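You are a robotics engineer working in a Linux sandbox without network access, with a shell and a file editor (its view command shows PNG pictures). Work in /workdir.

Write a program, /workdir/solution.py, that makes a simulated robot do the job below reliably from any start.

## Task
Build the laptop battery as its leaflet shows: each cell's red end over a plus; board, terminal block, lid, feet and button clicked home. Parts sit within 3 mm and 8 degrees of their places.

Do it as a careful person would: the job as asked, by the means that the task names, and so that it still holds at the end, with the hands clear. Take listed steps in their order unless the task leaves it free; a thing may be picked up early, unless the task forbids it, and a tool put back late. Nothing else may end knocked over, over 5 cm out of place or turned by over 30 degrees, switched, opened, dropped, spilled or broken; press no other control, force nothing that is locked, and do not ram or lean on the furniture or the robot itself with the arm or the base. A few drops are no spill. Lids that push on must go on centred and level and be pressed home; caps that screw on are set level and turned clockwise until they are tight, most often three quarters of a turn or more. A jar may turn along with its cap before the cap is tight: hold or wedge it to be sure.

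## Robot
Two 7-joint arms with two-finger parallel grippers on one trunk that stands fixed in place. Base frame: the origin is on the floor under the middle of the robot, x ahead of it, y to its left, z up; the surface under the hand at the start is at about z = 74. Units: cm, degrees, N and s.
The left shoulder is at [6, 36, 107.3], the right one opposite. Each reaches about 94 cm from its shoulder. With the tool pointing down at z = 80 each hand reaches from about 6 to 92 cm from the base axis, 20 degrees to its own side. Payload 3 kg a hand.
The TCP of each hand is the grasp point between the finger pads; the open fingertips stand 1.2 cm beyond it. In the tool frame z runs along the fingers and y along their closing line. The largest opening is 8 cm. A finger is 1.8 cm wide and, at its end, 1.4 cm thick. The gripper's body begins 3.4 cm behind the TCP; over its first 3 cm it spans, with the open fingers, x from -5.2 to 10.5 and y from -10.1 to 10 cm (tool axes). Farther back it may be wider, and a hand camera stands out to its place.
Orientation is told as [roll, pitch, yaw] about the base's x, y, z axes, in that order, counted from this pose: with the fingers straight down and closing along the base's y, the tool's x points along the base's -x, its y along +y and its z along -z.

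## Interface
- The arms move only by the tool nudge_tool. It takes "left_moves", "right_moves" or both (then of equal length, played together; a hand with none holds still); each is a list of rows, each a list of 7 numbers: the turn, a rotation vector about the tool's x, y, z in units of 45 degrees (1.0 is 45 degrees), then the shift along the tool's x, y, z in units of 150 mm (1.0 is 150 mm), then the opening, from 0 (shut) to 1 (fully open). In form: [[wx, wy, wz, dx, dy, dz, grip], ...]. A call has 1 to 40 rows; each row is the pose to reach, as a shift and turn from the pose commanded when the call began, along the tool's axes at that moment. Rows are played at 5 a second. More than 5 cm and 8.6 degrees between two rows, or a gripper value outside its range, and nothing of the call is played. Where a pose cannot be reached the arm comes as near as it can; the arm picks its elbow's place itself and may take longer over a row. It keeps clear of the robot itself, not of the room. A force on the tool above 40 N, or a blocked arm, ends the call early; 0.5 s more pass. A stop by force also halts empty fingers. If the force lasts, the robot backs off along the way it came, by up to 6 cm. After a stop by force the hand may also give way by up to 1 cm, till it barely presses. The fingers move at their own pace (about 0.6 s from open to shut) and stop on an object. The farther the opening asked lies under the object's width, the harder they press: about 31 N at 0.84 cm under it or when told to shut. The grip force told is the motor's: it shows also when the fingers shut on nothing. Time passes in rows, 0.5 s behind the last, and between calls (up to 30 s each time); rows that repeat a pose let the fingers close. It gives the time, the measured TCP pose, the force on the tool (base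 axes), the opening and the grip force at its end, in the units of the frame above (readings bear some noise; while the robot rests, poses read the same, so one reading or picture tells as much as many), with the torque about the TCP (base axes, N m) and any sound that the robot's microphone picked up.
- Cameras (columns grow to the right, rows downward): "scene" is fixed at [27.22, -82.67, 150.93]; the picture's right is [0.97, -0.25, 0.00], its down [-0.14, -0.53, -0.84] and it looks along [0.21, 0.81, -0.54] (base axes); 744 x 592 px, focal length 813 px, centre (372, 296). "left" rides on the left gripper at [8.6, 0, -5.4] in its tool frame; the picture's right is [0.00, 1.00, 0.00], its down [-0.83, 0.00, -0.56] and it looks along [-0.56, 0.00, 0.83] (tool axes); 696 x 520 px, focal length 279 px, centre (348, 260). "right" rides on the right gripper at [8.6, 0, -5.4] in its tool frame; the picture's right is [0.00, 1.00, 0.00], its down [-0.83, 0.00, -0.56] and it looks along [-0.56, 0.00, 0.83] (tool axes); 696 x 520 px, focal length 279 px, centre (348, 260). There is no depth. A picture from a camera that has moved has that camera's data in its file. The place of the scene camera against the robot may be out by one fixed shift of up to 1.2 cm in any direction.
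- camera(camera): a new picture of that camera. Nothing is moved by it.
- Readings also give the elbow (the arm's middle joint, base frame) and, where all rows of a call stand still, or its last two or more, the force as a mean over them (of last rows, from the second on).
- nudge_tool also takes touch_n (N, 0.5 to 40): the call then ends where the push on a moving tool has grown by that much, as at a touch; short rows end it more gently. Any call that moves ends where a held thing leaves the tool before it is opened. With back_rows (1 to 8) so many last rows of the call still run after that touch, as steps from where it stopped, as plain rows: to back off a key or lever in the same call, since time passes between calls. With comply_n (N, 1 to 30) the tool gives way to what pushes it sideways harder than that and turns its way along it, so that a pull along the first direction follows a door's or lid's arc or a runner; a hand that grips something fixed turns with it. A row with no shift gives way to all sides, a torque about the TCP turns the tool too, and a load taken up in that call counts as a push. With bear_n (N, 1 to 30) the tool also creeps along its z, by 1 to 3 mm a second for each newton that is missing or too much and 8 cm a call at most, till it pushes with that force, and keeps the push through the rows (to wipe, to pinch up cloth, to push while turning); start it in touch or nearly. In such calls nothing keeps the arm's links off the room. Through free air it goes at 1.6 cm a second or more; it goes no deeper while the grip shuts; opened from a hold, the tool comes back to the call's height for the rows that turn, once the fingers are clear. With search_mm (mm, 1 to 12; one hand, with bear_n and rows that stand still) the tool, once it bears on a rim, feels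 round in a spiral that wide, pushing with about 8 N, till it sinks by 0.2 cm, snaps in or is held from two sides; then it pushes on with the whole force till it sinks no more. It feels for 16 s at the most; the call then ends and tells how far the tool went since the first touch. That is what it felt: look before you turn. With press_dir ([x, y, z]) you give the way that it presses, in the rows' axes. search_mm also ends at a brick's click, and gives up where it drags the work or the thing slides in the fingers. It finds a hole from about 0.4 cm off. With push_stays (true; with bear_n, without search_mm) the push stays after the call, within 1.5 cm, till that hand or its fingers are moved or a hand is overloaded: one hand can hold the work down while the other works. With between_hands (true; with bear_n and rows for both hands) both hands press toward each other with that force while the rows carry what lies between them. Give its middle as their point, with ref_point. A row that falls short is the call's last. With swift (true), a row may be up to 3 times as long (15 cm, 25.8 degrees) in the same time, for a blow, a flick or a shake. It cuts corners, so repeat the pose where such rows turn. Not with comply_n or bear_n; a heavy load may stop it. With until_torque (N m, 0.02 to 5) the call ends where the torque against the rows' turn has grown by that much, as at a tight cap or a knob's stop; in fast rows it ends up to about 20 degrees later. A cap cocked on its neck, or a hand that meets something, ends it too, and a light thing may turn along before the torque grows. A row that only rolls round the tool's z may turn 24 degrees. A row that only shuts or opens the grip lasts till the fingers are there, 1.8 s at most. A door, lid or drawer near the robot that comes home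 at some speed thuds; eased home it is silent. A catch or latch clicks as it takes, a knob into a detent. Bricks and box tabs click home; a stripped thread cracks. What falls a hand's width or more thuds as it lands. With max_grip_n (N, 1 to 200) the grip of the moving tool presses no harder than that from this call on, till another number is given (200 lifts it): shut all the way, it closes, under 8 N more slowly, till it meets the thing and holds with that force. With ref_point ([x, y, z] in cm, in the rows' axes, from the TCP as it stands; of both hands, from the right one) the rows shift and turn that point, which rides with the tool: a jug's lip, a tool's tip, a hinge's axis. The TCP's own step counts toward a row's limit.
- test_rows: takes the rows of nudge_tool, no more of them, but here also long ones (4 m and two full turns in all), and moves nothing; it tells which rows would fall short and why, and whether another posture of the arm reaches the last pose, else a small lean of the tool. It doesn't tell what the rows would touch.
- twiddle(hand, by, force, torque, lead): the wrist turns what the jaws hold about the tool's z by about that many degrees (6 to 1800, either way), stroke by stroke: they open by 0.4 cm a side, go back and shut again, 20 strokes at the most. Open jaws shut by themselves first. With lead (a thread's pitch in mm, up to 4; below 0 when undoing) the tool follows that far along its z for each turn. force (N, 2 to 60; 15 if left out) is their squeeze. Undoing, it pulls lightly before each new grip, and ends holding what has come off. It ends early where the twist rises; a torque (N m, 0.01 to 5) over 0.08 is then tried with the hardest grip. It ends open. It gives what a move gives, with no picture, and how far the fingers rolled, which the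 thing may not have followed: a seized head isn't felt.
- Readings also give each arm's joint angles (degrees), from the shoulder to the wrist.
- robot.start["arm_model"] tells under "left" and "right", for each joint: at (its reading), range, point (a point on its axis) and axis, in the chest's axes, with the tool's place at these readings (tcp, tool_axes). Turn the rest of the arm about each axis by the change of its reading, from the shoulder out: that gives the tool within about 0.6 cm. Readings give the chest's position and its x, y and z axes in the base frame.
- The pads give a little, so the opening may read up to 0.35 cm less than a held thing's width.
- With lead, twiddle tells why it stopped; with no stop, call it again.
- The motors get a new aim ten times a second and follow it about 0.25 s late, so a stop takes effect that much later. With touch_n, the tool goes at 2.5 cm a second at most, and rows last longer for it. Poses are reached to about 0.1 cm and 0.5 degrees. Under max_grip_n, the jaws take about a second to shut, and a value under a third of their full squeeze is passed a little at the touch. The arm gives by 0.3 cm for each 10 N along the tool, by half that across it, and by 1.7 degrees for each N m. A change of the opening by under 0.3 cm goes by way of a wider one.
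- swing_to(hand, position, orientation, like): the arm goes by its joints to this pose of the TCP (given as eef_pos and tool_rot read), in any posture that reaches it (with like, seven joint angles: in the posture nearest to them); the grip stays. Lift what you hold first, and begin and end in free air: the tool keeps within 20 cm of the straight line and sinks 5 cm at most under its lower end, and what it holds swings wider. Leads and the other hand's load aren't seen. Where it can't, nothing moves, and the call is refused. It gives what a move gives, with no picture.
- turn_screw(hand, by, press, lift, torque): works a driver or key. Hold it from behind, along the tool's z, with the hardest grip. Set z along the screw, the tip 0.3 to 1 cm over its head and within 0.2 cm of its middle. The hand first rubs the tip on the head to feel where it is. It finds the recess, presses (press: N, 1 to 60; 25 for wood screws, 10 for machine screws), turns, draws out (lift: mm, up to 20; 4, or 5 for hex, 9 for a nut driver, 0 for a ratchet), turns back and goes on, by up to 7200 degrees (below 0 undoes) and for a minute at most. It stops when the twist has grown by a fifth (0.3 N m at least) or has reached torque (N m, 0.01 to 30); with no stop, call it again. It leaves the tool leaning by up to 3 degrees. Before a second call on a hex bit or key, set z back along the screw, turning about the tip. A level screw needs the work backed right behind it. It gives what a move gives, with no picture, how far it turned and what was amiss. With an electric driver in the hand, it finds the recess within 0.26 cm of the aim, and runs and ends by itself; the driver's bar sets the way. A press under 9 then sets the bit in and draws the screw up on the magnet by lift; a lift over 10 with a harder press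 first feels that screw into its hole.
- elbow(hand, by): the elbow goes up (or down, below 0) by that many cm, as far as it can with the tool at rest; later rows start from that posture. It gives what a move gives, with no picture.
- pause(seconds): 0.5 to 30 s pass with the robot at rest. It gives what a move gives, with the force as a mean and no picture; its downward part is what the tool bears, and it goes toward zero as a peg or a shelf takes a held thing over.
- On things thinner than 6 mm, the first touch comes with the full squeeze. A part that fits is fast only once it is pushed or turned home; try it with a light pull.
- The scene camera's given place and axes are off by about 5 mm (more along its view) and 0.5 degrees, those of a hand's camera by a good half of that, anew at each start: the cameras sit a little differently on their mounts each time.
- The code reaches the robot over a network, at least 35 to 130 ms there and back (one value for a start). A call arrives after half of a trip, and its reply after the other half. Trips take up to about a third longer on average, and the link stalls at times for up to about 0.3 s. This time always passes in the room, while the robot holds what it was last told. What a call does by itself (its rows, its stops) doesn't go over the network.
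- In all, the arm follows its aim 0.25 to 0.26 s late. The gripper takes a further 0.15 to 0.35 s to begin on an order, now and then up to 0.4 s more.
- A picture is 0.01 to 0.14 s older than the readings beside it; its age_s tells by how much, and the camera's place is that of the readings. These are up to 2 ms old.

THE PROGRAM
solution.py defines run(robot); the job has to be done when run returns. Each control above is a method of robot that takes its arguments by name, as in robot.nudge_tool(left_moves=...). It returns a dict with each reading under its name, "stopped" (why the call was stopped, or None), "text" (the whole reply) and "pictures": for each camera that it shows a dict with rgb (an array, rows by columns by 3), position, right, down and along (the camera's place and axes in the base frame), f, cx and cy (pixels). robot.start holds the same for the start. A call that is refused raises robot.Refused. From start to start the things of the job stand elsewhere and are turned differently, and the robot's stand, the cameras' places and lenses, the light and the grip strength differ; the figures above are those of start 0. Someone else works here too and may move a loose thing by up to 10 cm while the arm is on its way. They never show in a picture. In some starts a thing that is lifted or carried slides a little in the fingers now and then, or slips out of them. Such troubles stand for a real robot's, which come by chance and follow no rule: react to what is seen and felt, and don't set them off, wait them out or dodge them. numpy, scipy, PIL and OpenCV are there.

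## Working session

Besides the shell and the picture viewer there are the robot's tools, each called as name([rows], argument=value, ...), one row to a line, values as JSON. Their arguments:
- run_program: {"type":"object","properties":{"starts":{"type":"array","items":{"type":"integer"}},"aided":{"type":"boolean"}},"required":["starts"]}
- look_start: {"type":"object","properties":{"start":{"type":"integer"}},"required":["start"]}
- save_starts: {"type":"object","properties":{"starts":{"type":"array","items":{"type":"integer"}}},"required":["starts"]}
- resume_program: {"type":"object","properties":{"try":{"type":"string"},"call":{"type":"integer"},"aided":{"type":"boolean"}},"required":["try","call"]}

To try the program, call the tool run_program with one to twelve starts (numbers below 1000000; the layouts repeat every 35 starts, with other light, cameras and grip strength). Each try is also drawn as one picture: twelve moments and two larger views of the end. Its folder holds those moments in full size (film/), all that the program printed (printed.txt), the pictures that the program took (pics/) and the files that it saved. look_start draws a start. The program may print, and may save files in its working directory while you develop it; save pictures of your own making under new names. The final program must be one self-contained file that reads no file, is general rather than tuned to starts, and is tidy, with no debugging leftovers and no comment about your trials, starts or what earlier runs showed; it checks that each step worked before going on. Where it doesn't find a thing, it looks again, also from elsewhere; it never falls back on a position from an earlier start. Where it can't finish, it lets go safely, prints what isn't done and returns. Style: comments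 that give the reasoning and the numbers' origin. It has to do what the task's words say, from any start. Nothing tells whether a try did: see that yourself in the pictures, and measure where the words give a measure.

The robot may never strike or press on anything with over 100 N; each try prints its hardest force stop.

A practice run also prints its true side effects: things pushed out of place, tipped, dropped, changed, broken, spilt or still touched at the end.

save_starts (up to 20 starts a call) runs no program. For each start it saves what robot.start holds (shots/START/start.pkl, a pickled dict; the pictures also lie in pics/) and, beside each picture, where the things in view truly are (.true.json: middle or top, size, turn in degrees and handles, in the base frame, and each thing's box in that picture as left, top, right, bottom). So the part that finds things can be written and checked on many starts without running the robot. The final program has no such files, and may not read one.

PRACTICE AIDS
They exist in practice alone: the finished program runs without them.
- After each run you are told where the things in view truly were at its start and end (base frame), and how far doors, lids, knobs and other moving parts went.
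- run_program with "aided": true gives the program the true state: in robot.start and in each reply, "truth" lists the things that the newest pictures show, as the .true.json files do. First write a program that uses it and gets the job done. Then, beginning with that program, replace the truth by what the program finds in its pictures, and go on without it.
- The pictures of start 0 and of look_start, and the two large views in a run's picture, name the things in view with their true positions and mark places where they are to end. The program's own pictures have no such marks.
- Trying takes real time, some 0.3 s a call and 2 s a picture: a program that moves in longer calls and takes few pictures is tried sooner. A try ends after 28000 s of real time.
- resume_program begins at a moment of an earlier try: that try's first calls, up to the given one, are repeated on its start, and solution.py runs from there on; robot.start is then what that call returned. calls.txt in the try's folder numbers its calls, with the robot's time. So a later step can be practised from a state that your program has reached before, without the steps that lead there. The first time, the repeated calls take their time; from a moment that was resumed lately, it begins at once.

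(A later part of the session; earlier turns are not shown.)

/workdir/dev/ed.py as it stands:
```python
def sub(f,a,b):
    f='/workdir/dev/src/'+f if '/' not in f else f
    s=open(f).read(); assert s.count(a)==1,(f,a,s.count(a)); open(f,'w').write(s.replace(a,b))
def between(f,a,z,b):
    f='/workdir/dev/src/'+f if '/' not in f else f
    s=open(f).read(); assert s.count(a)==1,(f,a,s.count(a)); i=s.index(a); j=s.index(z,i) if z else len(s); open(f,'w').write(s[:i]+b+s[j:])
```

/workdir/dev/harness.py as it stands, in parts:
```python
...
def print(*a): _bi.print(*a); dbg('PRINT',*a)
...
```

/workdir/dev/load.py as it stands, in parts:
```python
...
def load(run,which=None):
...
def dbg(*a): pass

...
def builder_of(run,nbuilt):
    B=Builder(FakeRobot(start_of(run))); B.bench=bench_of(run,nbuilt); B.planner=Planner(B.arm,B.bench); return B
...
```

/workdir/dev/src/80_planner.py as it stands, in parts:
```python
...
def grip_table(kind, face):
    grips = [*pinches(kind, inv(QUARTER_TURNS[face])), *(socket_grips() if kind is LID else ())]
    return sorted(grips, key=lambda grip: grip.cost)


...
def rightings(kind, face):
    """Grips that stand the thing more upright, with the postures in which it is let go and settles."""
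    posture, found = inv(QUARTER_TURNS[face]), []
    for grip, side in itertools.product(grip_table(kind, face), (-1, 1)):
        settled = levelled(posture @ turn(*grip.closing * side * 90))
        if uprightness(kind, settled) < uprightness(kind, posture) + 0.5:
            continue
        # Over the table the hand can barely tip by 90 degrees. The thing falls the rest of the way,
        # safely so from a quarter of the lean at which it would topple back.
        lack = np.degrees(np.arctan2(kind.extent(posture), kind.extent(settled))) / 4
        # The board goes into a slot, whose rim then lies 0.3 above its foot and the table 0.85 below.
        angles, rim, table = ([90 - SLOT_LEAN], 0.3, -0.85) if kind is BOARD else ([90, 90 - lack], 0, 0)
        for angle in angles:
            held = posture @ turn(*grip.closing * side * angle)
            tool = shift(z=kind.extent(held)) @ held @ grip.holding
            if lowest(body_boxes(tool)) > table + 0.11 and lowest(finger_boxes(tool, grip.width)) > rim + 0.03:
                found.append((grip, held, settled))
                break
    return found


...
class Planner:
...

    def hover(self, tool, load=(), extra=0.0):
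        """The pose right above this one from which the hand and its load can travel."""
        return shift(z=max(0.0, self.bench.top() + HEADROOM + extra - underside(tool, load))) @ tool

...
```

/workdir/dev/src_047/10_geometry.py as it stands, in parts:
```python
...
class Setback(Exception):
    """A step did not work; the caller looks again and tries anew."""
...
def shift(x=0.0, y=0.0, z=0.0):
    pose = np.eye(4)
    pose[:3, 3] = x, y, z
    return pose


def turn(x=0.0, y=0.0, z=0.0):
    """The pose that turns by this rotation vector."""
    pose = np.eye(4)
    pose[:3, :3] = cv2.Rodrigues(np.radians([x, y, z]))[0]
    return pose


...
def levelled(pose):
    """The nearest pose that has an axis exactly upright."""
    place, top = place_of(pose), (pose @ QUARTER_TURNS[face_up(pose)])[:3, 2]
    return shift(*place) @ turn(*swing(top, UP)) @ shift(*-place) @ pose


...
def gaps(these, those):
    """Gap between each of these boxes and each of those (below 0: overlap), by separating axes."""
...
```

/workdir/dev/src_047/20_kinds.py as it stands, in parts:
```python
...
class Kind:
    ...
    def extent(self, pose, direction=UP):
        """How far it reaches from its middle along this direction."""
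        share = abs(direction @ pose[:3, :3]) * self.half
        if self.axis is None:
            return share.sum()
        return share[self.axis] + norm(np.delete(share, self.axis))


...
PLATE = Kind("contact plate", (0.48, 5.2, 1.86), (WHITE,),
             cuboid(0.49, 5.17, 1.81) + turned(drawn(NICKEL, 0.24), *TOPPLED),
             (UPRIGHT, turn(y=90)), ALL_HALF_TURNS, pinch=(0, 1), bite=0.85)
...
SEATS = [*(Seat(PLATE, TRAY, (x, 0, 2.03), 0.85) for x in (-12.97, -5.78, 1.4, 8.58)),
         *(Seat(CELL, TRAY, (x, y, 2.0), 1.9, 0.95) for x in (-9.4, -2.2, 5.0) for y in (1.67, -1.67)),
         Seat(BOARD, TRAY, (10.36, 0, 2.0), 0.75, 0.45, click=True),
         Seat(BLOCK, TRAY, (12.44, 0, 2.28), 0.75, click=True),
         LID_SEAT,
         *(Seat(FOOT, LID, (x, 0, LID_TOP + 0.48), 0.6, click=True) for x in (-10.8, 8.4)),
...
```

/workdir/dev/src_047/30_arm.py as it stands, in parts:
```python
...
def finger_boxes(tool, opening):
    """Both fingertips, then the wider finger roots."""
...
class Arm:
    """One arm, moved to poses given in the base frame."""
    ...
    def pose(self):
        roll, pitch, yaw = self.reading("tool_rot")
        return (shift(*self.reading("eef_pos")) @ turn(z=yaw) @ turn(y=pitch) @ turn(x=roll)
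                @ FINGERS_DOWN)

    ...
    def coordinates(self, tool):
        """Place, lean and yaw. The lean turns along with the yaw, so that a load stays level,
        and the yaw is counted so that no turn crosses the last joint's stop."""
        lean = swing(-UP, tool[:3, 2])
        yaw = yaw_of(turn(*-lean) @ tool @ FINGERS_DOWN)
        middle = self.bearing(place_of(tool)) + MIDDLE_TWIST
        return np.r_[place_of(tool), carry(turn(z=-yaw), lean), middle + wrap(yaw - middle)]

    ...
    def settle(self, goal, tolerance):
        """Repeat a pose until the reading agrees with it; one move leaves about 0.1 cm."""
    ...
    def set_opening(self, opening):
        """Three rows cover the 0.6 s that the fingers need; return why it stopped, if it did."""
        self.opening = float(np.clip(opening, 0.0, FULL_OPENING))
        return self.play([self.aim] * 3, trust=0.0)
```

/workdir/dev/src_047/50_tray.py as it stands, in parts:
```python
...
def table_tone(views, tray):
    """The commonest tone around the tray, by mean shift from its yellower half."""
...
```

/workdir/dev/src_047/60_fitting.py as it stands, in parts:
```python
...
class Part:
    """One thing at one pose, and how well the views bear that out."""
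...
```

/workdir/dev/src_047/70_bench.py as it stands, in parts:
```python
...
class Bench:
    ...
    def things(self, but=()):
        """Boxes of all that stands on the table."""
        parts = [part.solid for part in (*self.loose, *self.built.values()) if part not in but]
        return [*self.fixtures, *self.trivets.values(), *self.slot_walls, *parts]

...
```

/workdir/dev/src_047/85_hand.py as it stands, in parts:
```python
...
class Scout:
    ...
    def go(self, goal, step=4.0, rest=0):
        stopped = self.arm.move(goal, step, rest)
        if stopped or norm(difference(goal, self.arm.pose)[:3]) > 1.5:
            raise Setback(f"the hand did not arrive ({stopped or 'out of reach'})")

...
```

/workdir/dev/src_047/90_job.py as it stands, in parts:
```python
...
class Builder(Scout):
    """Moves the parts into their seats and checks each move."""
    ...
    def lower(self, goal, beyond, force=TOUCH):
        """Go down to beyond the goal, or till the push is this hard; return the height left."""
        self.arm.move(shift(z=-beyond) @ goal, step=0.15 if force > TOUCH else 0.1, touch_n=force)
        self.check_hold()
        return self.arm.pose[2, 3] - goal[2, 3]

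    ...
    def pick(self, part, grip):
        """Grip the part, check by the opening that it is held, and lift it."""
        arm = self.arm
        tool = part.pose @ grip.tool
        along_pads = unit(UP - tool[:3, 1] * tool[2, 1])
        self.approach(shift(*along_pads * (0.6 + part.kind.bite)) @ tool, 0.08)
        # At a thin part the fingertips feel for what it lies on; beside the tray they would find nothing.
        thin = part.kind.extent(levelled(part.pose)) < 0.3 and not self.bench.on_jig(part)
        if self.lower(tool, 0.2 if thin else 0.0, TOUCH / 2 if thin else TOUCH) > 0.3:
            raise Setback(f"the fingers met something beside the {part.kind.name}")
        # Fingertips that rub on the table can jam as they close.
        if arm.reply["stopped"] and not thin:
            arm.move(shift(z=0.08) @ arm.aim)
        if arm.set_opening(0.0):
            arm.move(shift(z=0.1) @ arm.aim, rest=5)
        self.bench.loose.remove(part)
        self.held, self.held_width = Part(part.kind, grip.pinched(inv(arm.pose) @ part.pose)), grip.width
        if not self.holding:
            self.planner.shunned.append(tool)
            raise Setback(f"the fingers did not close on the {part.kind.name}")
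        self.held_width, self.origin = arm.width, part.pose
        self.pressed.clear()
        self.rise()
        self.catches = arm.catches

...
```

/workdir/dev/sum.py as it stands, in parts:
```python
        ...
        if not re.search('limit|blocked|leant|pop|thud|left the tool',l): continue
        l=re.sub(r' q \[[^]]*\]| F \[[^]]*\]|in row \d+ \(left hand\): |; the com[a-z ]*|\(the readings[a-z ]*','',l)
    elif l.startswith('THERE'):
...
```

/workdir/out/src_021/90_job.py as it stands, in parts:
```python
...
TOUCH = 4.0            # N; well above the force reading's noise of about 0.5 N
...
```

run_program(starts=[15,21,29,25,1,3,6,12], aided=true)

```text
start 15: the program ran to its end; ended at 187 s after 94 calls; force stops 0; side effects: none; picture: runs/049_start15/film.png
truly, at the start (base frame, cm): battery cell middle [71.0, 60.2, 74.9], turned -50.0 degrees; battery cell middle [57.2, 50.0, 75.3], turned 90.0 degrees; battery cell middle [77.4, 45.6, 74.9], turned 85.0 degrees; battery cell middle [62.3, 50.9, 75.4], turned -123.0 degrees; battery cell middle [45.7, 59.7, 74.9], turned -158.0 degrees; battery cell middle [46.4, 41.2, 74.9], turned 87.0 degrees; contact plate middle [44.4, 52.0, 74.9], turned 65.0 degrees; contact plate middle [52.0, 41.4, 74.9], turned 122.0 degrees; contact plate middle [48.3, 7.1, 74.9], turned -152.0 degrees; contact plate middle [44.0, 14.1, 74.9], turned 128.0 degrees; protection board middle [52.7, 15.3, 75.4], turned -86.0 degrees; terminal block middle [51.8, -0.1, 75.2], turned -18.0 degrees; battery lid middle [74.3, 25.7, 74.9], turned -89.0 degrees; battery foot middle [54.4, 9.6, 74.5], turned 103.0 degrees; battery foot middle [63.3, 1.3, 74.5], turned -118.0 degrees; release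 button middle [56.2, 3.5, 74.6], turned -77.0 degrees
truly, at the end (base frame, cm): battery cell middle [71.0, 60.2, 74.9], turned -50.0 degrees; battery cell middle [57.2, 50.0, 75.3], turned 90.0 degrees; battery cell middle [77.4, 45.6, 74.9], turned 85.0 degrees; battery cell middle [62.3, 50.9, 75.4], turned -123.0 degrees; battery cell middle [72.1, 2.5, 74.9], turned 151.0 degrees; battery cell middle [46.4, 41.2, 74.9], turned 87.0 degrees; contact plate middle [44.4, 52.0, 74.9], turned 65.0 degrees; contact plate middle [52.0, 41.4, 74.9], turned 122.0 degrees; contact plate middle [48.3, 7.1, 74.9], turned -152.0 degrees; contact plate middle [44.0, 14.1, 74.9], turned 128.0 degrees; protection board middle [52.7, 15.3, 75.4], turned -86.0 degrees; terminal block middle [51.8, -0.1, 75.2], turned -18.0 degrees; battery lid middle [74.3, 25.7, 74.9], turned -89.0 degrees; battery foot middle [54.4, 9.6, 74.5], turned 103.0 degrees; battery foot middle [63.3, 1.3, 74.5], turned -118.0 degrees; release button middle [56.2, 3.5, 74.6], turned -77.0 degrees
at wall [1.13 2.48 0.89] -179
plan 6.9 [ 66.  64.  76.  -0.  58.   0. -89.]
fetched [ 0.02  0.01 -0.03]
Not built in: contact plate, contact plate, contact plate, contact plate, cell, cell, cell, cell, cell, cell, board, terminal block, lid, foot, foot, button.

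start 21: the program ran to its end; ended at 195 s after 97 calls; force stops 0; side effects: none; picture: runs/049_start21/film.png
truly, at the start (base frame, cm): battery cell middle [68.2, 33.0, 74.9], turned -15.0 degrees; battery cell middle [54.1, 18.9, 74.9], turned -105.0 degrees; battery cell middle [71.2, 40.0, 75.3], turned -90.0 degrees; battery cell middle [79.0, 36.5, 75.3], turned -95.0 degrees; battery cell middle [57.4, 46.9, 74.9], turned 41.0 degrees; battery cell middle [88.9, 42.0, 74.9], turned -92.0 degrees; contact plate middle [66.4, 24.9, 74.5], turned 155.0 degrees; contact plate middle [67.8, -3.7, 74.9], turned -31.0 degrees; contact plate middle [62.9, 4.9, 74.9], turned -74.0 degrees; contact plate middle [53.9, 36.3, 74.9], turned 25.0 degrees; protection board middle [61.2, 10.5, 75.4], turned -90.0 degrees; terminal block middle [58.6, -5.7, 75.2], turned 48.0 degrees; battery lid middle [87.4, 12.9, 74.9], turned 93.0 degrees; battery foot middle [60.7, -0.2, 74.5], turned 36.0 degrees; battery foot middle [56.7, 4.7, 74.5], turned 74.0 degrees; release button middle [72.7, -8.7, 74.6], turned 70.0 degrees
truly, at the end (base frame, cm): battery cell middle [68.2, 33.0, 74.9], turned -15.0 degrees; battery cell middle [64.0, -13.5, 74.9], turned -34.0 degrees; battery cell middle [71.2, 40.0, 75.3], turned -90.0 degrees; battery cell middle [79.0, 36.5, 75.3], turned -95.0 degrees; battery cell middle [57.4, 46.9, 74.9], turned 41.0 degrees; battery cell middle [88.9, 42.0, 74.9], turned -92.0 degrees; contact plate middle [66.4, 24.9, 74.5], turned 155.0 degrees; contact plate middle [67.8, -3.7, 74.9], turned -31.0 degrees; contact plate middle [62.9, 4.9, 74.9], turned -74.0 degrees; contact plate middle [53.9, 36.3,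 74.9], turned 25.0 degrees; protection board middle [61.2, 10.5, 75.4], turned -90.0 degrees; terminal block middle [58.6, -5.7, 75.2], turned 48.0 degrees; battery lid middle [87.4, 12.9, 74.9], turned 93.0 degrees; battery foot middle [60.7, -0.2, 74.5], turned 36.0 degrees; battery foot middle [56.7, 4.7, 74.5], turned 74.0 degrees; release button middle [72.7, -8.7, 74.6], turned 70.0 degrees
at wall [  1.34 -14.67   0.88] 176
plan 5.6 [ 59.  54.  76.   0. -34.   0.  86.]
fetched [0.06 0.09 0.03]
Not built in: contact plate, contact plate, contact plate, contact plate, cell, cell, cell, cell, cell, cell, board, terminal block, lid, foot, foot, button.

start 29: the program ran to its end; ended at 171 s after 92 calls; force stops 0; side effects: none; picture: runs/049_start29/film.png
truly, at the start (base frame, cm): battery cell middle [44.9, 45.3, 74.9], turned 49.0 degrees; battery cell middle [44.5, 55.0, 74.9], turned -2.0 degrees; battery cell middle [71.5, 53.1, 75.4], turned 63.0 degrees; battery cell middle [61.4, 46.8, 75.3], turned -98.0 degrees; battery cell middle [49.6, 35.6, 74.9], turned -9.0 degrees; battery cell middle [82.8, 51.9, 74.9], turned -48.0 degrees; contact plate middle [51.5, 55.0, 75.2], turned -173.0 degrees; contact plate middle [74.6, 40.4, 74.9], turned 27.0 degrees; contact plate middle [46.3, 7.6, 74.9], turned 118.0 degrees; contact plate middle [44.0, 14.5, 74.9], turned -167.0 degrees; protection board middle [51.7, 13.7, 75.4], turned -93.0 degrees; terminal block middle [57.3, -0.2, 75.2], turned 107.0 degrees; battery lid middle [77.1, 21.3, 74.9], turned 85.0 degrees; battery foot middle [52.7, -0.2, 74.5], turned -140.0 degrees; battery foot middle [56.0, 6.1, 74.5], turned 26.0 degrees; release button middle [66.7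, 7.4, 74.6], turned 64.0 degrees
truly, at the end (base frame, cm): battery cell middle [66.2, -0.5, 74.9], turned -64.0 degrees; battery cell middle [44.5, 55.0, 74.9], turned -2.0 degrees; battery cell middle [71.5, 53.1, 75.4], turned 63.0 degrees; battery cell middle [61.4, 46.8, 75.3], turned -98.0 degrees; battery cell middle [49.6, 35.6, 74.9], turned -9.0 degrees; battery cell middle [82.8, 51.9, 74.9], turned -48.0 degrees; contact plate middle [51.5, 55.0, 75.2], turned -173.0 degrees; contact plate middle [74.6, 40.4, 74.9], turned 27.0 degrees; contact plate middle [46.3, 7.6, 74.9], turned 118.0 degrees; contact plate middle [44.0, 14.5, 74.9], turned -167.0 degrees; protection board middle [51.7, 13.7, 75.4], turned -93.0 degrees; terminal block middle [57.3, -0.2, 75.2], turned 107.0 degrees; battery lid middle [77.1, 21.3, 74.9], turned 85.0 degrees; battery foot middle [52.7, -0.2, 74.5], turned -140.0 degrees; battery foot middle [56.0, 6.1, 74.5], turned 26.0 degrees; release button middle [66.7, 7.4, 74.6], turned 64.0 degrees
at wall [1.26 3.33 0.87] -3
plan 7.6 [ 67.  64.  76.   0.  58.   0. -93.]
fetched [0.04 0.04 0.02]
Not built in: contact plate, contact plate, contact plate, contact plate, cell, cell, cell, cell, cell, cell, board, terminal block, lid, foot, foot, button.

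start 25: the program ran to its end; ended at 170 s after 91 calls; force stops 0; side effects: none; picture: runs/049_start25/film.png
truly, at the start (base frame, cm): battery cell middle [71.4, 50.6, 74.9], turned -180.0 degrees; battery cell middle [59.0, 32.0, 74.9], turned 178.0 degrees; battery cell middle [80.0, 46.9, 74.9], turned -109.0 degrees; battery cell middle [46.1, 33.3, 74.9], turned -3.0 degrees; battery cell middle [44.7, 47.6, 74.9], turned -66.0 degrees; battery cell middle [70.3, 31.5, 74.9], turned 170.0 degrees; contact plate middle [43.5, 19.4, 74.9], turned 56.0 degrees; contact plate middle [58.4, 52.6, 74.9], turned -82.0 degrees; contact plate middle [53.8, 44.8, 74.6], turned 90.0 degrees; contact plate middle [69.3, -8.8, 74.9], turned 58.0 degrees; protection board middle [51.2, 9.2, 75.4], turned -95.0 degrees; terminal block middle [55.7, 1.4, 75.2], turned 70.0 degrees; battery lid middle [76.8, 14.8, 74.9], turned -84.0 degrees; battery foot middle [50.2, 2.3, 74.5], turned -156.0 degrees; battery foot middle [55.4, -10.0, 74.5], turned -132.0 degrees; release button middle [51.3, -10.3, 74.6], turned 42.0 degrees
truly, at the end (base frame, cm): battery cell middle [71.4, 50.6, 74.9], turned -180.0 degrees; battery cell middle [59.0, 32.0, 74.9], turned 178.0 degrees; battery cell middle [80.0, 46.9, 74.9], turned -109.0 degrees; battery cell middle [57.3, -4.5, 74.9], turned -25.0 degrees; battery cell middle [44.7, 47.6, 74.9], turned -66.0 degrees; battery cell middle [70.3, 31.5, 74.9], turned 170.0 degrees; contact plate middle [43.5, 19.4, 74.9], turned 56.0 degrees; contact plate middle [58.5, 51.5, 74.2], turned -82.0 degrees; contact plate middle [53.8, 44.8, 74.6], turned 90.0 degrees; contact plate middle [69.3,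 -8.8, 74.9], turned 58.0 degrees; protection board middle [51.2, 9.2, 75.4], turned -95.0 degrees; terminal block middle [55.7, 1.4, 75.2], turned 70.0 degrees; battery lid middle [76.8, 14.8, 74.9], turned -84.0 degrees; battery foot middle [50.2, 2.3, 74.5], turned -156.0 degrees; battery foot middle [55.4, -10.0, 74.5], turned -132.0 degrees; release button middle [51.3, -10.3, 74.6], turned 42.0 degrees
at wall [ 1.43 -3.24  0.88] 5
plan 8.3 [ 61.  54.  76.   0.  58.   0. -85.]
fetched [-0.01 -0.01 -0.02]
Not built in: contact plate, contact plate, contact plate, contact plate, cell, cell, cell, cell, cell, cell, board, terminal block, lid, foot, foot, button.

start 1: the program ran to its end; ended at 142 s after 71 calls; force stops 0; side effects: none; picture: runs/049_start1/film.png
truly, at the start (base frame, cm): battery cell middle [84.0, 36.1, 74.9], turned 92.0 degrees; battery cell middle [42.7, 49.2, 74.9], turned -167.0 degrees; battery cell middle [65.1, 28.6, 74.9], turned 106.0 degrees; battery cell middle [72.1, 44.6, 74.9], turned -83.0 degrees; battery cell middle [62.3, 49.7, 74.9], turned 93.0 degrees; battery cell middle [55.3, 49.5, 74.9], turned -15.0 degrees; contact plate middle [54.0, -7.2, 74.9], turned -16.0 degrees; contact plate middle [41.4, 2.4, 74.9], turned -96.0 degrees; contact plate middle [42.4, 33.3, 74.9], turned -143.0 degrees; contact plate middle [61.6, 36.9, 75.5], turned 105.0 degrees; protection board middle [46.2, 10.5, 75.4], turned -90.0 degrees; terminal block middle [70.3, -4.7, 75.2], turned 93.0 degrees; battery lid middle [73.2, 20.5, 74.9], turned 96.0 degrees; battery foot middle [47.2, 32.3, 74.5], turned 133.0 degrees; battery foot middle [62.7, -10.5, 74.5], turned 139.0 degrees; release button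 middle [52.2, 21.2, 74.6], turned 43.0 degrees
truly, at the end (base frame, cm): battery cell middle [84.0, 36.1, 74.9], turned 92.0 degrees; battery cell middle [42.7, 49.2, 74.9], turned -167.0 degrees; battery cell middle [65.1, 28.6, 74.9], turned 106.0 degrees; battery cell middle [72.1, 44.6, 74.9], turned -83.0 degrees; battery cell middle [46.1, -6.0, 74.9], turned 3.0 degrees; battery cell middle [55.3, 49.5, 74.9], turned -15.0 degrees; contact plate middle [54.0, -7.2, 74.9], turned -16.0 degrees; contact plate middle [41.4, 2.4, 74.9], turned -96.0 degrees; contact plate middle [42.4, 33.3, 74.9], turned -143.0 degrees; contact plate middle [61.6, 36.9, 75.5], turned 105.0 degrees; protection board middle [46.2, 10.5, 75.4], turned -90.0 degrees; terminal block middle [70.3, -4.7, 75.2], turned 93.0 degrees; battery lid middle [73.2, 20.5, 74.9], turned 96.0 degrees; battery foot middle [47.2, 32.3, 74.5], turned 133.0 degrees; battery foot middle [62.7, -10.5, 74.5], turned 139.0 degrees; release button middle [52.2, 21.2, 74.6], turned 43.0 degrees
at wall [6.37 3.66 0.92] 93
plan 0.6 [62. 50. 75.  0. -7.  0. 93.]
fetched [-0.05  0.03 -0.01]
Not built in: contact plate, contact plate, contact plate, contact plate, cell, cell, cell, cell, cell, cell, board, terminal block, lid, foot, foot, button.

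start 3: the program ran to its end; ended at 191 s after 98 calls; force stops 0; side effects: none; picture: runs/049_start3/film.png
truly, at the start (base frame, cm): battery cell middle [59.7, 33.8, 75.1], turned -74.0 degrees; battery cell middle [47.7, 20.5, 74.9], turned 125.0 degrees; battery cell middle [64.4, 49.4, 74.9], turned 157.0 degrees; battery cell middle [81.3, 30.0, 74.9], turned 170.0 degrees; battery cell middle [84.8, 49.9, 74.9], turned -108.0 degrees; battery cell middle [75.1, 41.1, 75.4], turned -54.0 degrees; contact plate middle [59.3, 5.2, 74.9], turned 120.0 degrees; contact plate middle [49.8, 30.9, 74.9], turned -179.0 degrees; contact plate middle [55.0, 48.4, 74.9], turned 32.0 degrees; contact plate middle [82.1, -10.5, 74.9], turned 79.0 degrees; protection board middle [56.2, 10.5, 75.4], turned -90.0 degrees; terminal block middle [61.7, -0.8, 75.2], turned -14.0 degrees; battery lid middle [81.6, 12.4, 74.9], turned -98.0 degrees; battery foot middle [48.1, 10.9, 74.5], turned -14.0 degrees; battery foot middle [48.1, 0.4, 74.5], turned -135.0 degrees; release button middle [60.3, -7.1, 74.6], turned -56.0 degrees
truly, at the end (base frame, cm): battery cell middle [59.7, 33.8, 75.1], turned -74.0 degrees; battery cell middle [47.7, 20.5, 74.9], turned 125.0 degrees; battery cell middle [81.3, 30.0, 74.9], turned 170.0 degrees; battery cell middle [84.8, 49.9, 74.9], turned -108.0 degrees; battery cell middle [53.5, -10.6, 74.9], turned 94.0 degrees; contact plate middle [59.3, 5.2, 74.9], turned 120.0 degrees; contact plate middle [49.8, 30.9, 74.9], turned -179.0 degrees; contact plate middle [82.1, -10.5, 74.9], turned 79.0 degrees; protection board middle [56.2, 10.5, 75.4], turned -90.0 degrees; terminal block middle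 [61.7, -0.8, 75.2], turned -14.0 degrees; battery lid middle [81.6, 12.4, 74.9], turned -98.0 degrees; battery foot middle [48.1, 10.9, 74.5], turned -14.0 degrees; battery foot middle [48.1, 0.4, 74.5], turned -135.0 degrees; release button middle [60.3, -7.1, 74.6], turned -56.0 degrees; cell rest middle [68.2, 40.0, 74.3], turned -90.0 degrees; slotted stand middle [56.2, 18.5, 74.6], turned -90.0 degrees
at wall [  1.29 -15.22   0.88] 4
plan 5.6 [ 54.  54.  76.  -0. -34.   0.  94.]
fetched [ 0.24 -0.04 -0.02]
Not built in: contact plate, contact plate, contact plate, contact plate, cell, cell, cell, cell, cell, cell, board, terminal block, lid, foot, foot, button.

start 6: the program ran to its end; ended at 141 s after 72 calls; force stops 0; side effects: none; picture: runs/049_start6/film.png
truly, at the start (base frame, cm): battery cell middle [45.0, 29.5, 74.9], turned 112.0 degrees; battery cell middle [48.5, 43.8, 74.9], turned -133.0 degrees; battery cell middle [63.5, 50.4, 74.9], turned -179.0 degrees; battery cell middle [86.0, 39.0, 74.9], turned -98.0 degrees; battery cell middle [73.3, 49.8, 74.9], turned -16.0 degrees; battery cell middle [79.4, 33.7, 74.9], turned -107.0 degrees; contact plate middle [53.3, 5.1, 74.9], turned 88.0 degrees; contact plate middle [58.5, 34.2, 74.9], turned 100.0 degrees; contact plate middle [65.9, -7.1, 74.9], turned -66.0 degrees; contact plate middle [47.7, -6.6, 74.9], turned -42.0 degrees; protection board middle [53.6, 13.6, 75.4], turned -92.0 degrees; terminal block middle [55.0, -2.8, 75.2], turned -110.0 degrees; battery lid middle [74.1, 14.1, 74.9], turned -90.0 degrees; battery foot middle [47.5, -0.7, 74.5], turned 73.0 degrees; battery foot middle [75.9, -6.1, 74.5], turned 22.0 degrees; release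 button middle [71.5, -8.3, 74.6], turned -25.0 degrees
truly, at the end (base frame, cm): battery cell middle [45.0, 29.5, 74.9], turned 112.0 degrees; battery cell middle [48.5, 43.8, 74.9], turned -133.0 degrees; battery cell middle [54.2, -10.6, 74.9], turned 91.0 degrees; battery cell middle [86.0, 39.0, 74.9], turned -98.0 degrees; battery cell middle [73.3, 49.8, 74.9], turned -16.0 degrees; battery cell middle [79.4, 33.7, 74.9], turned -107.0 degrees; contact plate middle [53.3, 5.1, 74.9], turned 88.0 degrees; contact plate middle [58.5, 34.2, 74.9], turned 100.0 degrees; contact plate middle [65.9, -7.1, 74.9], turned -66.0 degrees; contact plate middle [47.7, -6.6, 74.9], turned -42.0 degrees; protection board middle [53.6, 13.6, 75.4], turned -92.0 degrees; terminal block middle [55.0, -2.8, 75.2], turned -110.0 degrees; battery lid middle [74.1, 14.1, 74.9], turned -90.0 degrees; battery foot middle [47.5, -0.7, 74.5], turned 73.0 degrees; battery foot middle [75.9, -6.1, 74.5], turned 22.0 degrees; release button middle [71.5, -8.3, 74.6], turned -25.0 degrees
at wall [ 5.46 -0.17  0.89] -179
plan 1.1 [ 64.  50.  76.   0. -13.   0.  91.]
fetched [-0.07 -0.03  0.01]
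Not built in: contact plate, contact plate, contact plate, contact plate, cell, cell, cell, cell, cell, cell, board, terminal block, lid, foot, foot, button.

start 12: the program ran to its end; ended at 146 s after 71 calls; force stops 0; side effects: none; picture: runs/049_start12/film.png
truly, at the start (base frame, cm): battery cell middle [59.5, 54.6, 74.9], turned 38.0 degrees; battery cell middle [45.3, 38.6, 74.9], turned -15.0 degrees; battery cell middle [63.3, 38.5, 75.1], turned -32.0 degrees; battery cell middle [50.0, 53.4, 74.9], turned 35.0 degrees; battery cell middle [67.9, 56.2, 74.9], turned 163.0 degrees; battery cell middle [74.8, 50.5, 75.1], turned 82.0 degrees; contact plate middle [49.6, 3.0, 74.9], turned -132.0 degrees; contact plate middle [75.8, 27.9, 74.9], turned -68.0 degrees; contact plate middle [75.2, 41.0, 74.7], turned -29.0 degrees; contact plate middle [51.0, 8.9, 74.9], turned -134.0 degrees; protection board middle [51.8, 16.1, 75.4], turned -88.0 degrees; terminal block middle [43.2, 30.5, 75.2], turned 128.0 degrees; battery lid middle [74.4, 8.3, 74.9], turned 82.0 degrees; battery foot middle [50.9, -6.2, 74.5], turned -120.0 degrees; battery foot middle [57.8, 35.1, 74.5], turned 9.0 degrees; release button middle [60.0, -4.8, 74.6], turned -136.0 degrees
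truly, at the end (base frame, cm): battery cell middle [59.5, 54.6, 74.9], turned 38.0 degrees; battery cell middle [45.3, 38.6, 74.9], turned -15.0 degrees; battery cell middle [63.3, 38.5, 75.1], turned -32.0 degrees; battery cell middle [50.0, 53.4, 74.9], turned 35.0 degrees; battery cell middle [73.9, 33.5, 74.9], turned 133.0 degrees; battery cell middle [74.8, 50.5, 75.1], turned 82.0 degrees; contact plate middle [49.6, 3.0, 74.9], turned -132.0 degrees; contact plate middle [75.8, 27.9, 74.9], turned -68.0 degrees; contact plate middle [75.2, 41.0, 74.7], turned -29.0 degrees; contact plate middle [51.0, 8.9, 74.9], turned -134.0 degrees; protection board middle [51.8, 16.1, 75.4], turned -88.0 degrees; terminal block middle [43.2, 30.5, 75.2], turned 128.0 degrees; battery lid middle [74.4, 8.3, 74.9], turned 82.0 degrees; battery foot middle [50.9, -6.2, 74.5], turned -120.0 degrees; battery foot middle [57.8, 35.1, 74.5], turned 9.0 degrees; release button middle [60.0, -4.8, 74.6], turned -136.0 degrees
at wall [4.86 4.23 0.91] 163
plan 1.1 [ 68.  56.  76.   0. -13.   0.  73.]
fetched [ 0.12 -0.08 -0.01]
Not built in: contact plate, contact plate, contact plate, contact plate, cell, cell, cell, cell, cell, cell, board, terminal block, lid, foot, foot, button.
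```

```bash
cd /workdir && cp dev/final_047.py solution.py; g() { grep -v ' pic [0-9]*$' | grep -v '^THERE [^c]\|^THERE cell' | sed -E 's/ q \[[^]]*\] e -?[0-9]+//; s/in row ([0-9]+) \(left hand\): /r\1 /; s/the force on the tool changed by as much as was asked/TOUCH/; s/; the com[a-z ]*//; s/\{.touch_n.: ([0-9.]*)\}/T\1/; s/, / /g' | cut -c1-175; }; for s in 110 225 109; do echo == $s; grep -B13 "did not close" runs/048_start$s/log.txt | g | grep "PLAN\|truth\|T[24].0\|w [0-9.]* r\|PRINT\|| plate"; done; echo; grep -B3 -A2 "above 40\|40 N\|too high\|exceed" runs/048_start110/log.txt | g | head -30
```

```text
== 110
PLAN contact plate False 6.88 [ 58.61  24.22  77.69  -3.59 -27.35   0.   -83.5 ] 5.2
     truth contact plate [58.6 23.5 76.1] uvz [-7.93 -0.12  2.1 ] yaw 180.0 tilt 90 tool [0.89 0.21 3.81] held 
  . 125 t205 T4.0 [58.54 24.24 77.56] [-3.7 -28.2 -82.2] F [-0.7 0.2 -1.0] w 6.57   | plate [0.  0.1 1.6] tilt 90
  . 126 t207  [60.31 24.51 78.96] [-0.9 -28.0 -83.3] F [-0.9 -0.4 0.1] w 2.24 r1 the force on the tool passed its limit at 49 N (the readings are from   
PRINT Looking again as the fingers did not close on the contact plate.
PLAN contact plate False 1.6 [ 58.7   23.3   77.39   2.56  -2.29   0.   -89.19] 5.2
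     truth contact plate [58.7 23.3 76.1] uvz [-7.73 -0.02  2.1 ] yaw 0.0 tilt 90 tool [0.19 0.1  3.38] held 
     truth contact plate [58.6 21.3 76. ] uvz [-5.73 -0.12  2.  ] yaw -90.0 tilt 0 tool [-1.8  -0.04  3.56] held 
  . 146 t237 T4.0 [58.74 23.32 77.34] [2.5 -1.6 -89.1] F [0.5 -0.5 -0.4] w 6.56   | plate [ 0.  -0.1  1.2] tilt 90
  . 147 t239  [57.7 23.33 77.43] [1.6 -1.0 -89.3] F [0.2 0.6 -0.5] w 3.84 r1 the force on the tool passed its limit at 42 N (the readings are from   | plate [-0.2  1.1  1.4] t
  . 148 t240  [57.18 23.29 77.51] [1.0 -0.9 -89.4] F [0.5 0.0 0.7] w 1.2 r1 the force on the tool passed its limit at 40 N (the readings are from   | plate [-0.2  1.6  1.4] ti
PRINT Looking again as the fingers did not close on the contact plate.
== 225
PLAN contact plate True 0.21 [51.96 41.38 76.22  0.06  0.01  0.   32.36] 0.48
     truth contact plate [53.4 43.1 74.5] uvz [-17.52 -10.34   0.5 ] yaw 114.0 tilt 73 tool [-2.09  0.64  4.09] held 
     truth contact plate [52.5 40.4 74.2] uvz [-14.82 -11.24   0.2 ] yaw 92.0 tilt 90 tool [ 0.11 -1.17  4.38] held 
  . 72 t113 T4.0 [51.89 41.49 76.23] [-0.2 0.1 32.3] F [0.1 0.1 0.0] w 1.93   | plate [ 0.1 -1.2  2. ] tilt 90
  . 73 t115  [51.89 41.49 76.23] [-0.2 0.1 32.3] F [-0.3 -0.5 -0.7] w 0.0   | plate [ 0.1 -1.2  2. ] tilt 90
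PRINT Looking again as the fingers did not close on the contact plate.
== 109
     truth protection board [38.   8.3 75.4] uvz [  7.23 -10.71   1.4 ] yaw -91.0 tilt 0 tool [-2.63  0.18  9.84] held 
PLAN contact plate False 6.08 [  49.77   18.56   77.69    2.61  -24.5     0.   -113.58] 5.2
     truth contact plate [49.6 17.9 76.1] uvz [-2.36  0.9   2.1 ] yaw -180.0 tilt 89 tool [0.87 0.04 3.46] held 
  . 146 t218 T4.0 [49.86 18.6 77.75] [3.1 -24.9 -116.0] F [0.0 -0.4 0.3] w 6.63   | plate [ 0.  -0.   1.8] tilt 89
  . 147 t220  [49.86 18.61 77.76] [3.1 -24.9 -116.0] F [0.2 0.2 0.6] w 0.0   | plate [-0.4 -0.7  2. ] tilt 89
PRINT Looking again as the fingers did not close on the contact plate.

  . 145 t233 T8.0 [58.65 23.24 78.79] [2.5 -1.6 -89.2] F [-0.5 0.0 -0.1] w 6.56   
  . 146 t237 T4.0 [58.74 23.32 77.34] [2.5 -1.6 -89.1] F [0.5 -0.5 -0.4] w 6.56   | plate [ 0.  -0.1  1.2] tilt 90
  . 147 t239  [57.7 23.33 77.43] [1.6 -1.0 -89.3] F [0.2 0.6 -0.5] w 3.84 r1 the force on the tool passed its limit at 42 N (the readings are from   | plate [-0.2  1.1  1.4] t
  . 148 t240  [57.18 23.29 77.51] [1.0 -0.9 -89.4] F [0.5 0.0 0.7] w 1.2 r1 the force on the tool passed its limit at 40 N (the readings are from   | plate [-0.2  1.6  1.4] ti
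PRINT Looking again as the fingers did not close on the contact plate.
  . 149 t241 T4.0 [57.16 23.29 77.49] [1.0 -0.9 -89.4] F [-0.2 1.0 0.6] w 0.0 r2 TOUCH| plate [-0.2  1.6  1.5] tilt 90
```

```bash
cd /workdir && python - <<'E'
exec(open('dev/ed.py').read())
sub('80_planner.py','''                found.append((grip, held, settled))
''','''                firm = replace(grip, spare=max(grip.spare - 0.2, 0))  # held by less, it turns in the fingers
                found.append((firm, held, settled))
''')
sub('80_planner.py','''    return sorted(grips, key=lambda grip: grip.cost)
''','''    return sorted(grips, key=lambda grip: (grip.cost, round(grip.width, 1)))
''')
sub('80_planner.py','''    def hover(self, tool''','''    def straddles(self, tool, grip):
        """Whether the open fingers stand beside a wall of the tray, which they would catch 0.2 cm deeper."""
        shut, opened = (gaps(finger_boxes(shift(z=-0.2) @ tool, opening), self.bench.shell).min()
                        for opening in (grip.width, grip.opening))
        return shut < min(0, opened - 0.03)

    def hover(self, tool''')
between('90_job.py','''        # At a thin part the fingertips feel''','''        # Fingertips that rub on the table''','''        # At a thin part the fingertips feel for what it lies on; beside the tray they would find nothing.
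        straddling = self.planner.straddles(tool, grip)
        feeling = part.kind.extent(levelled(part.pose)) < 0.3 and not straddling
        if self.lower(tool, 0.2 if feeling else 0.0, TOUCH / 2 if feeling else TOUCH) > 0.3:
            raise Setback(f"the fingers met something beside the {part.kind.name}")
        if straddling and not arm.reply["stopped"]:
            arm.settle(tool, 0.02)
''')
sub('90_job.py','''if arm.reply["stopped"] and not thin:''','''if arm.reply["stopped"] and not feeling:''')
E
cat > dev/inject_tray.py <<'E'


# ---- practice only: drops plates over the tray, and stops after the plates ----
_INJ = dict(rng=None, n=0, on=False)
_pick, _play = Builder.pick, Arm.play
def _ipick(self, part, grip):
    if _INJ['rng'] is None: _INJ['rng'] = np.random.default_rng(int(abs(self.camera.table_tone[0]) * 1e6) % 100000)
    _pick(self, part, grip)
_bin = Builder.build_in
def _ibin(self, seat, goal):
    r = _INJ['rng']
    if _INJ['n'] < 2 and len(self.bench.built) >= 1 + _INJ['n']:
        _INJ['n'] += 1; dbg('INJECT')
        self.go(shift(r.uniform(-1.5, 0.7), r.uniform(-2.5, 2.5), 0) @ self.arm.aim @ turn(z=r.uniform(-15, 15)) @ turn(x=r.uniform(-6, 6)), rest=1)
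        self.arm.set_opening(1.5); self.arm.set_opening(0)
        raise Setback('dropped')
    return _bin(self, seat, goal)
Builder.pick, Builder.build_in = _ipick, _ibin
_step = Builder.step
def _istep(self, seat):
    if len(self.bench.built) >= 3 and not any(map(self.bench.on_jig, self.bench.loose)): self.searches = 9; return
    return _step(self, seat)
Builder.step = _istep
E
./mk dev/inject_tray.py; awk 'length>112 && !/dbg\(/ {print FILENAME": "FNR}' dev/src/*.py; cat > /tmp/p6.py <<'E'
exec(open('dev/load.py').read())
B=builder_of('runs/043_start213',2); b=B.bench; P=B.planner
for u,v,z,a,t in ((-9.4,0,2.03,0,0),(-7.9,-.1,2.1,0,3),(-2.4,.9,2.1,-22,3),(-2.4,1.7,1.34,90,0),(-2.4,0,2.03,90,0),(-2.4,0,2.03,50,0)):
    q=Part(PLATE,b.frame@shift(u,v,z)@turn(z=a)@turn(x=t)@turn(y=90)); b.loose=[q]
    for way in (P.stood_up,P.set_aside):
        t0=time.time(); p=way(q,SEATS[2],b.things(but=[q]))
        if p: print(u,v,a,way.__name__,round(time.time()-t0,1),round(p.cost,1),B.arm.coordinates(q.pose@p.grip.tool),p.grip.width,round(p.grip.opening,1),P.straddles(q.pose@p.grip.tool,p.grip)); break
    else: print(u,v,a,None)
E
OMP_NUM_THREADS=1 python /tmp/p6.py
```

```text
-9.4 0 0 set_aside 0.1 0.8 [68.69 24.93 77.16 -0.    0.    0.    0.08] 1.8600000000000005 3.3 False
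-7.9 -0.1 0 set_aside 0.1 0.8 [ 68.6   23.43  77.23   0.    -0.     0.   -89.92] 5.2 6.6 True
-2.4 0.9 -22 set_aside 0.1 1.2 [ 69.55  17.96  77.23   0.    -3.     0.   -21.92] 1.8600000000000005 2.7 False
-2.4 1.7 90 None
-2.4 0 90 set_aside 0.1 1.6 [ 68.7   17.93  77.26   0.    -0.     0.   -89.92] 1.860000000000001 3.3 False
-2.4 0 50 set_aside 0.1 1.6 [68.7  17.93 77.26  0.    0.    0.   50.08] 1.8600000000000005 3.3 False
```

```bash
cd /workdir && cat dev/inject_tray.py && diff -r dev/src dev/src_047; wc -l solution.py; ls runs | tail -3
```

```text
# ---- practice only: drops plates over the tray, and stops after the plates ----
_INJ = dict(rng=None, n=0, on=False)
_pick, _play = Builder.pick, Arm.play
def _ipick(self, part, grip):
    if _INJ['rng'] is None: _INJ['rng'] = np.random.default_rng(int(abs(self.camera.table_tone[0]) * 1e6) % 100000)
    _pick(self, part, grip)
_bin = Builder.build_in
def _ibin(self, seat, goal):
    r = _INJ['rng']
    if _INJ['n'] < 2 and len(self.bench.built) >= 1 + _INJ['n']:
        _INJ['n'] += 1; dbg('INJECT')
        self.go(shift(r.uniform(-1.5, 0.7), r.uniform(-2.5, 2.5), 0) @ self.arm.aim @ turn(z=r.uniform(-15, 15)) @ turn(x=r.uniform(-6, 6)), rest=1)
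        self.arm.set_opening(1.5); self.arm.set_opening(0)
        raise Setback('dropped')
    return _bin(self, seat, goal)
Builder.pick, Builder.build_in = _ipick, _ibin
_step = Builder.step
def _istep(self, seat):
    if len(self.bench.built) >= 3 and not any(map(self.bench.on_jig, self.bench.loose)): self.searches = 9; return
    return _step(self, seat)
Builder.step = _istep
diff -r dev/src/80_planner.py dev/src_047/80_planner.py
13d12
< WALL_PITCHES = (-34, 58)  # these reach a cell at the wall, if its ends are gripped only down to their middles
109c108
<         pitches, shares, skews, rolls = PITCHES, SHARES, (0,), (0,)
---
>         shares, skews, rolls = SHARES, (0,), (0,)
113,114c112
<             pitches += WALL_PITCHES
<             shares, skews = both_ways(0.18, 0.34, 0.46), both_ways(5, 10, 15, 19)
---
>             shares, skews = both_ways(0.18, 0.36), both_ways(5, 10, 15, 19)
120c118
<         for pitch, share, skew, roll in itertools.product(pitches, shares, skews, rolls):
---
>         for pitch, share, skew, roll in itertools.product(PITCHES, shares, skews, rolls):
123,124d120
<             if pitch in WALL_PITCHES:
<                 depth = 0.55 * height
148c144
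<     return sorted(grips, key=lambda grip: (grip.cost, round(grip.width, 1)))
---
>     return sorted(grips, key=lambda grip: grip.cost)
168,169c164
<                 firm = replace(grip, spare=max(grip.spare - 0.2, 0))  # held by less, it turns in the fingers
<                 found.append((firm, held, settled))
---
>                 found.append((grip, held, settled))
220,225d214
< 
<     def straddles(self, tool, grip):
<         """Whether the open fingers stand beside a wall of the tray, which they would catch 0.2 cm deeper."""
<         shut, opened = (gaps(finger_boxes(shift(z=-0.2) @ tool, opening), self.bench.shell).min()
<                         for opening in (grip.width, grip.opening))
<         return shut < min(0, opened - 0.03)
diff -r dev/src/90_job.py dev/src_047/90_job.py
74,76c74,75
<         straddling = self.planner.straddles(tool, grip)
<         feeling = part.kind.extent(levelled(part.pose)) < 0.3 and not straddling
<         if self.lower(tool, 0.2 if feeling else 0.0, TOUCH / 2 if feeling else TOUCH) > 0.3:
---
>         thin = part.kind.extent(levelled(part.pose)) < 0.3 and not self.bench.on_jig(part)
>         if self.lower(tool, 0.2 if thin else 0.0, TOUCH / 2 if thin else TOUCH) > 0.3:
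78,79d76
<         if straddling and not arm.reply["stopped"]:
<             arm.settle(tool, 0.02)
81c78
<         if arm.reply["stopped"] and not feeling:
---
>         if arm.reply["stopped"] and not thin:
2491 solution.py
049_start29
049_start3
049_start6
```

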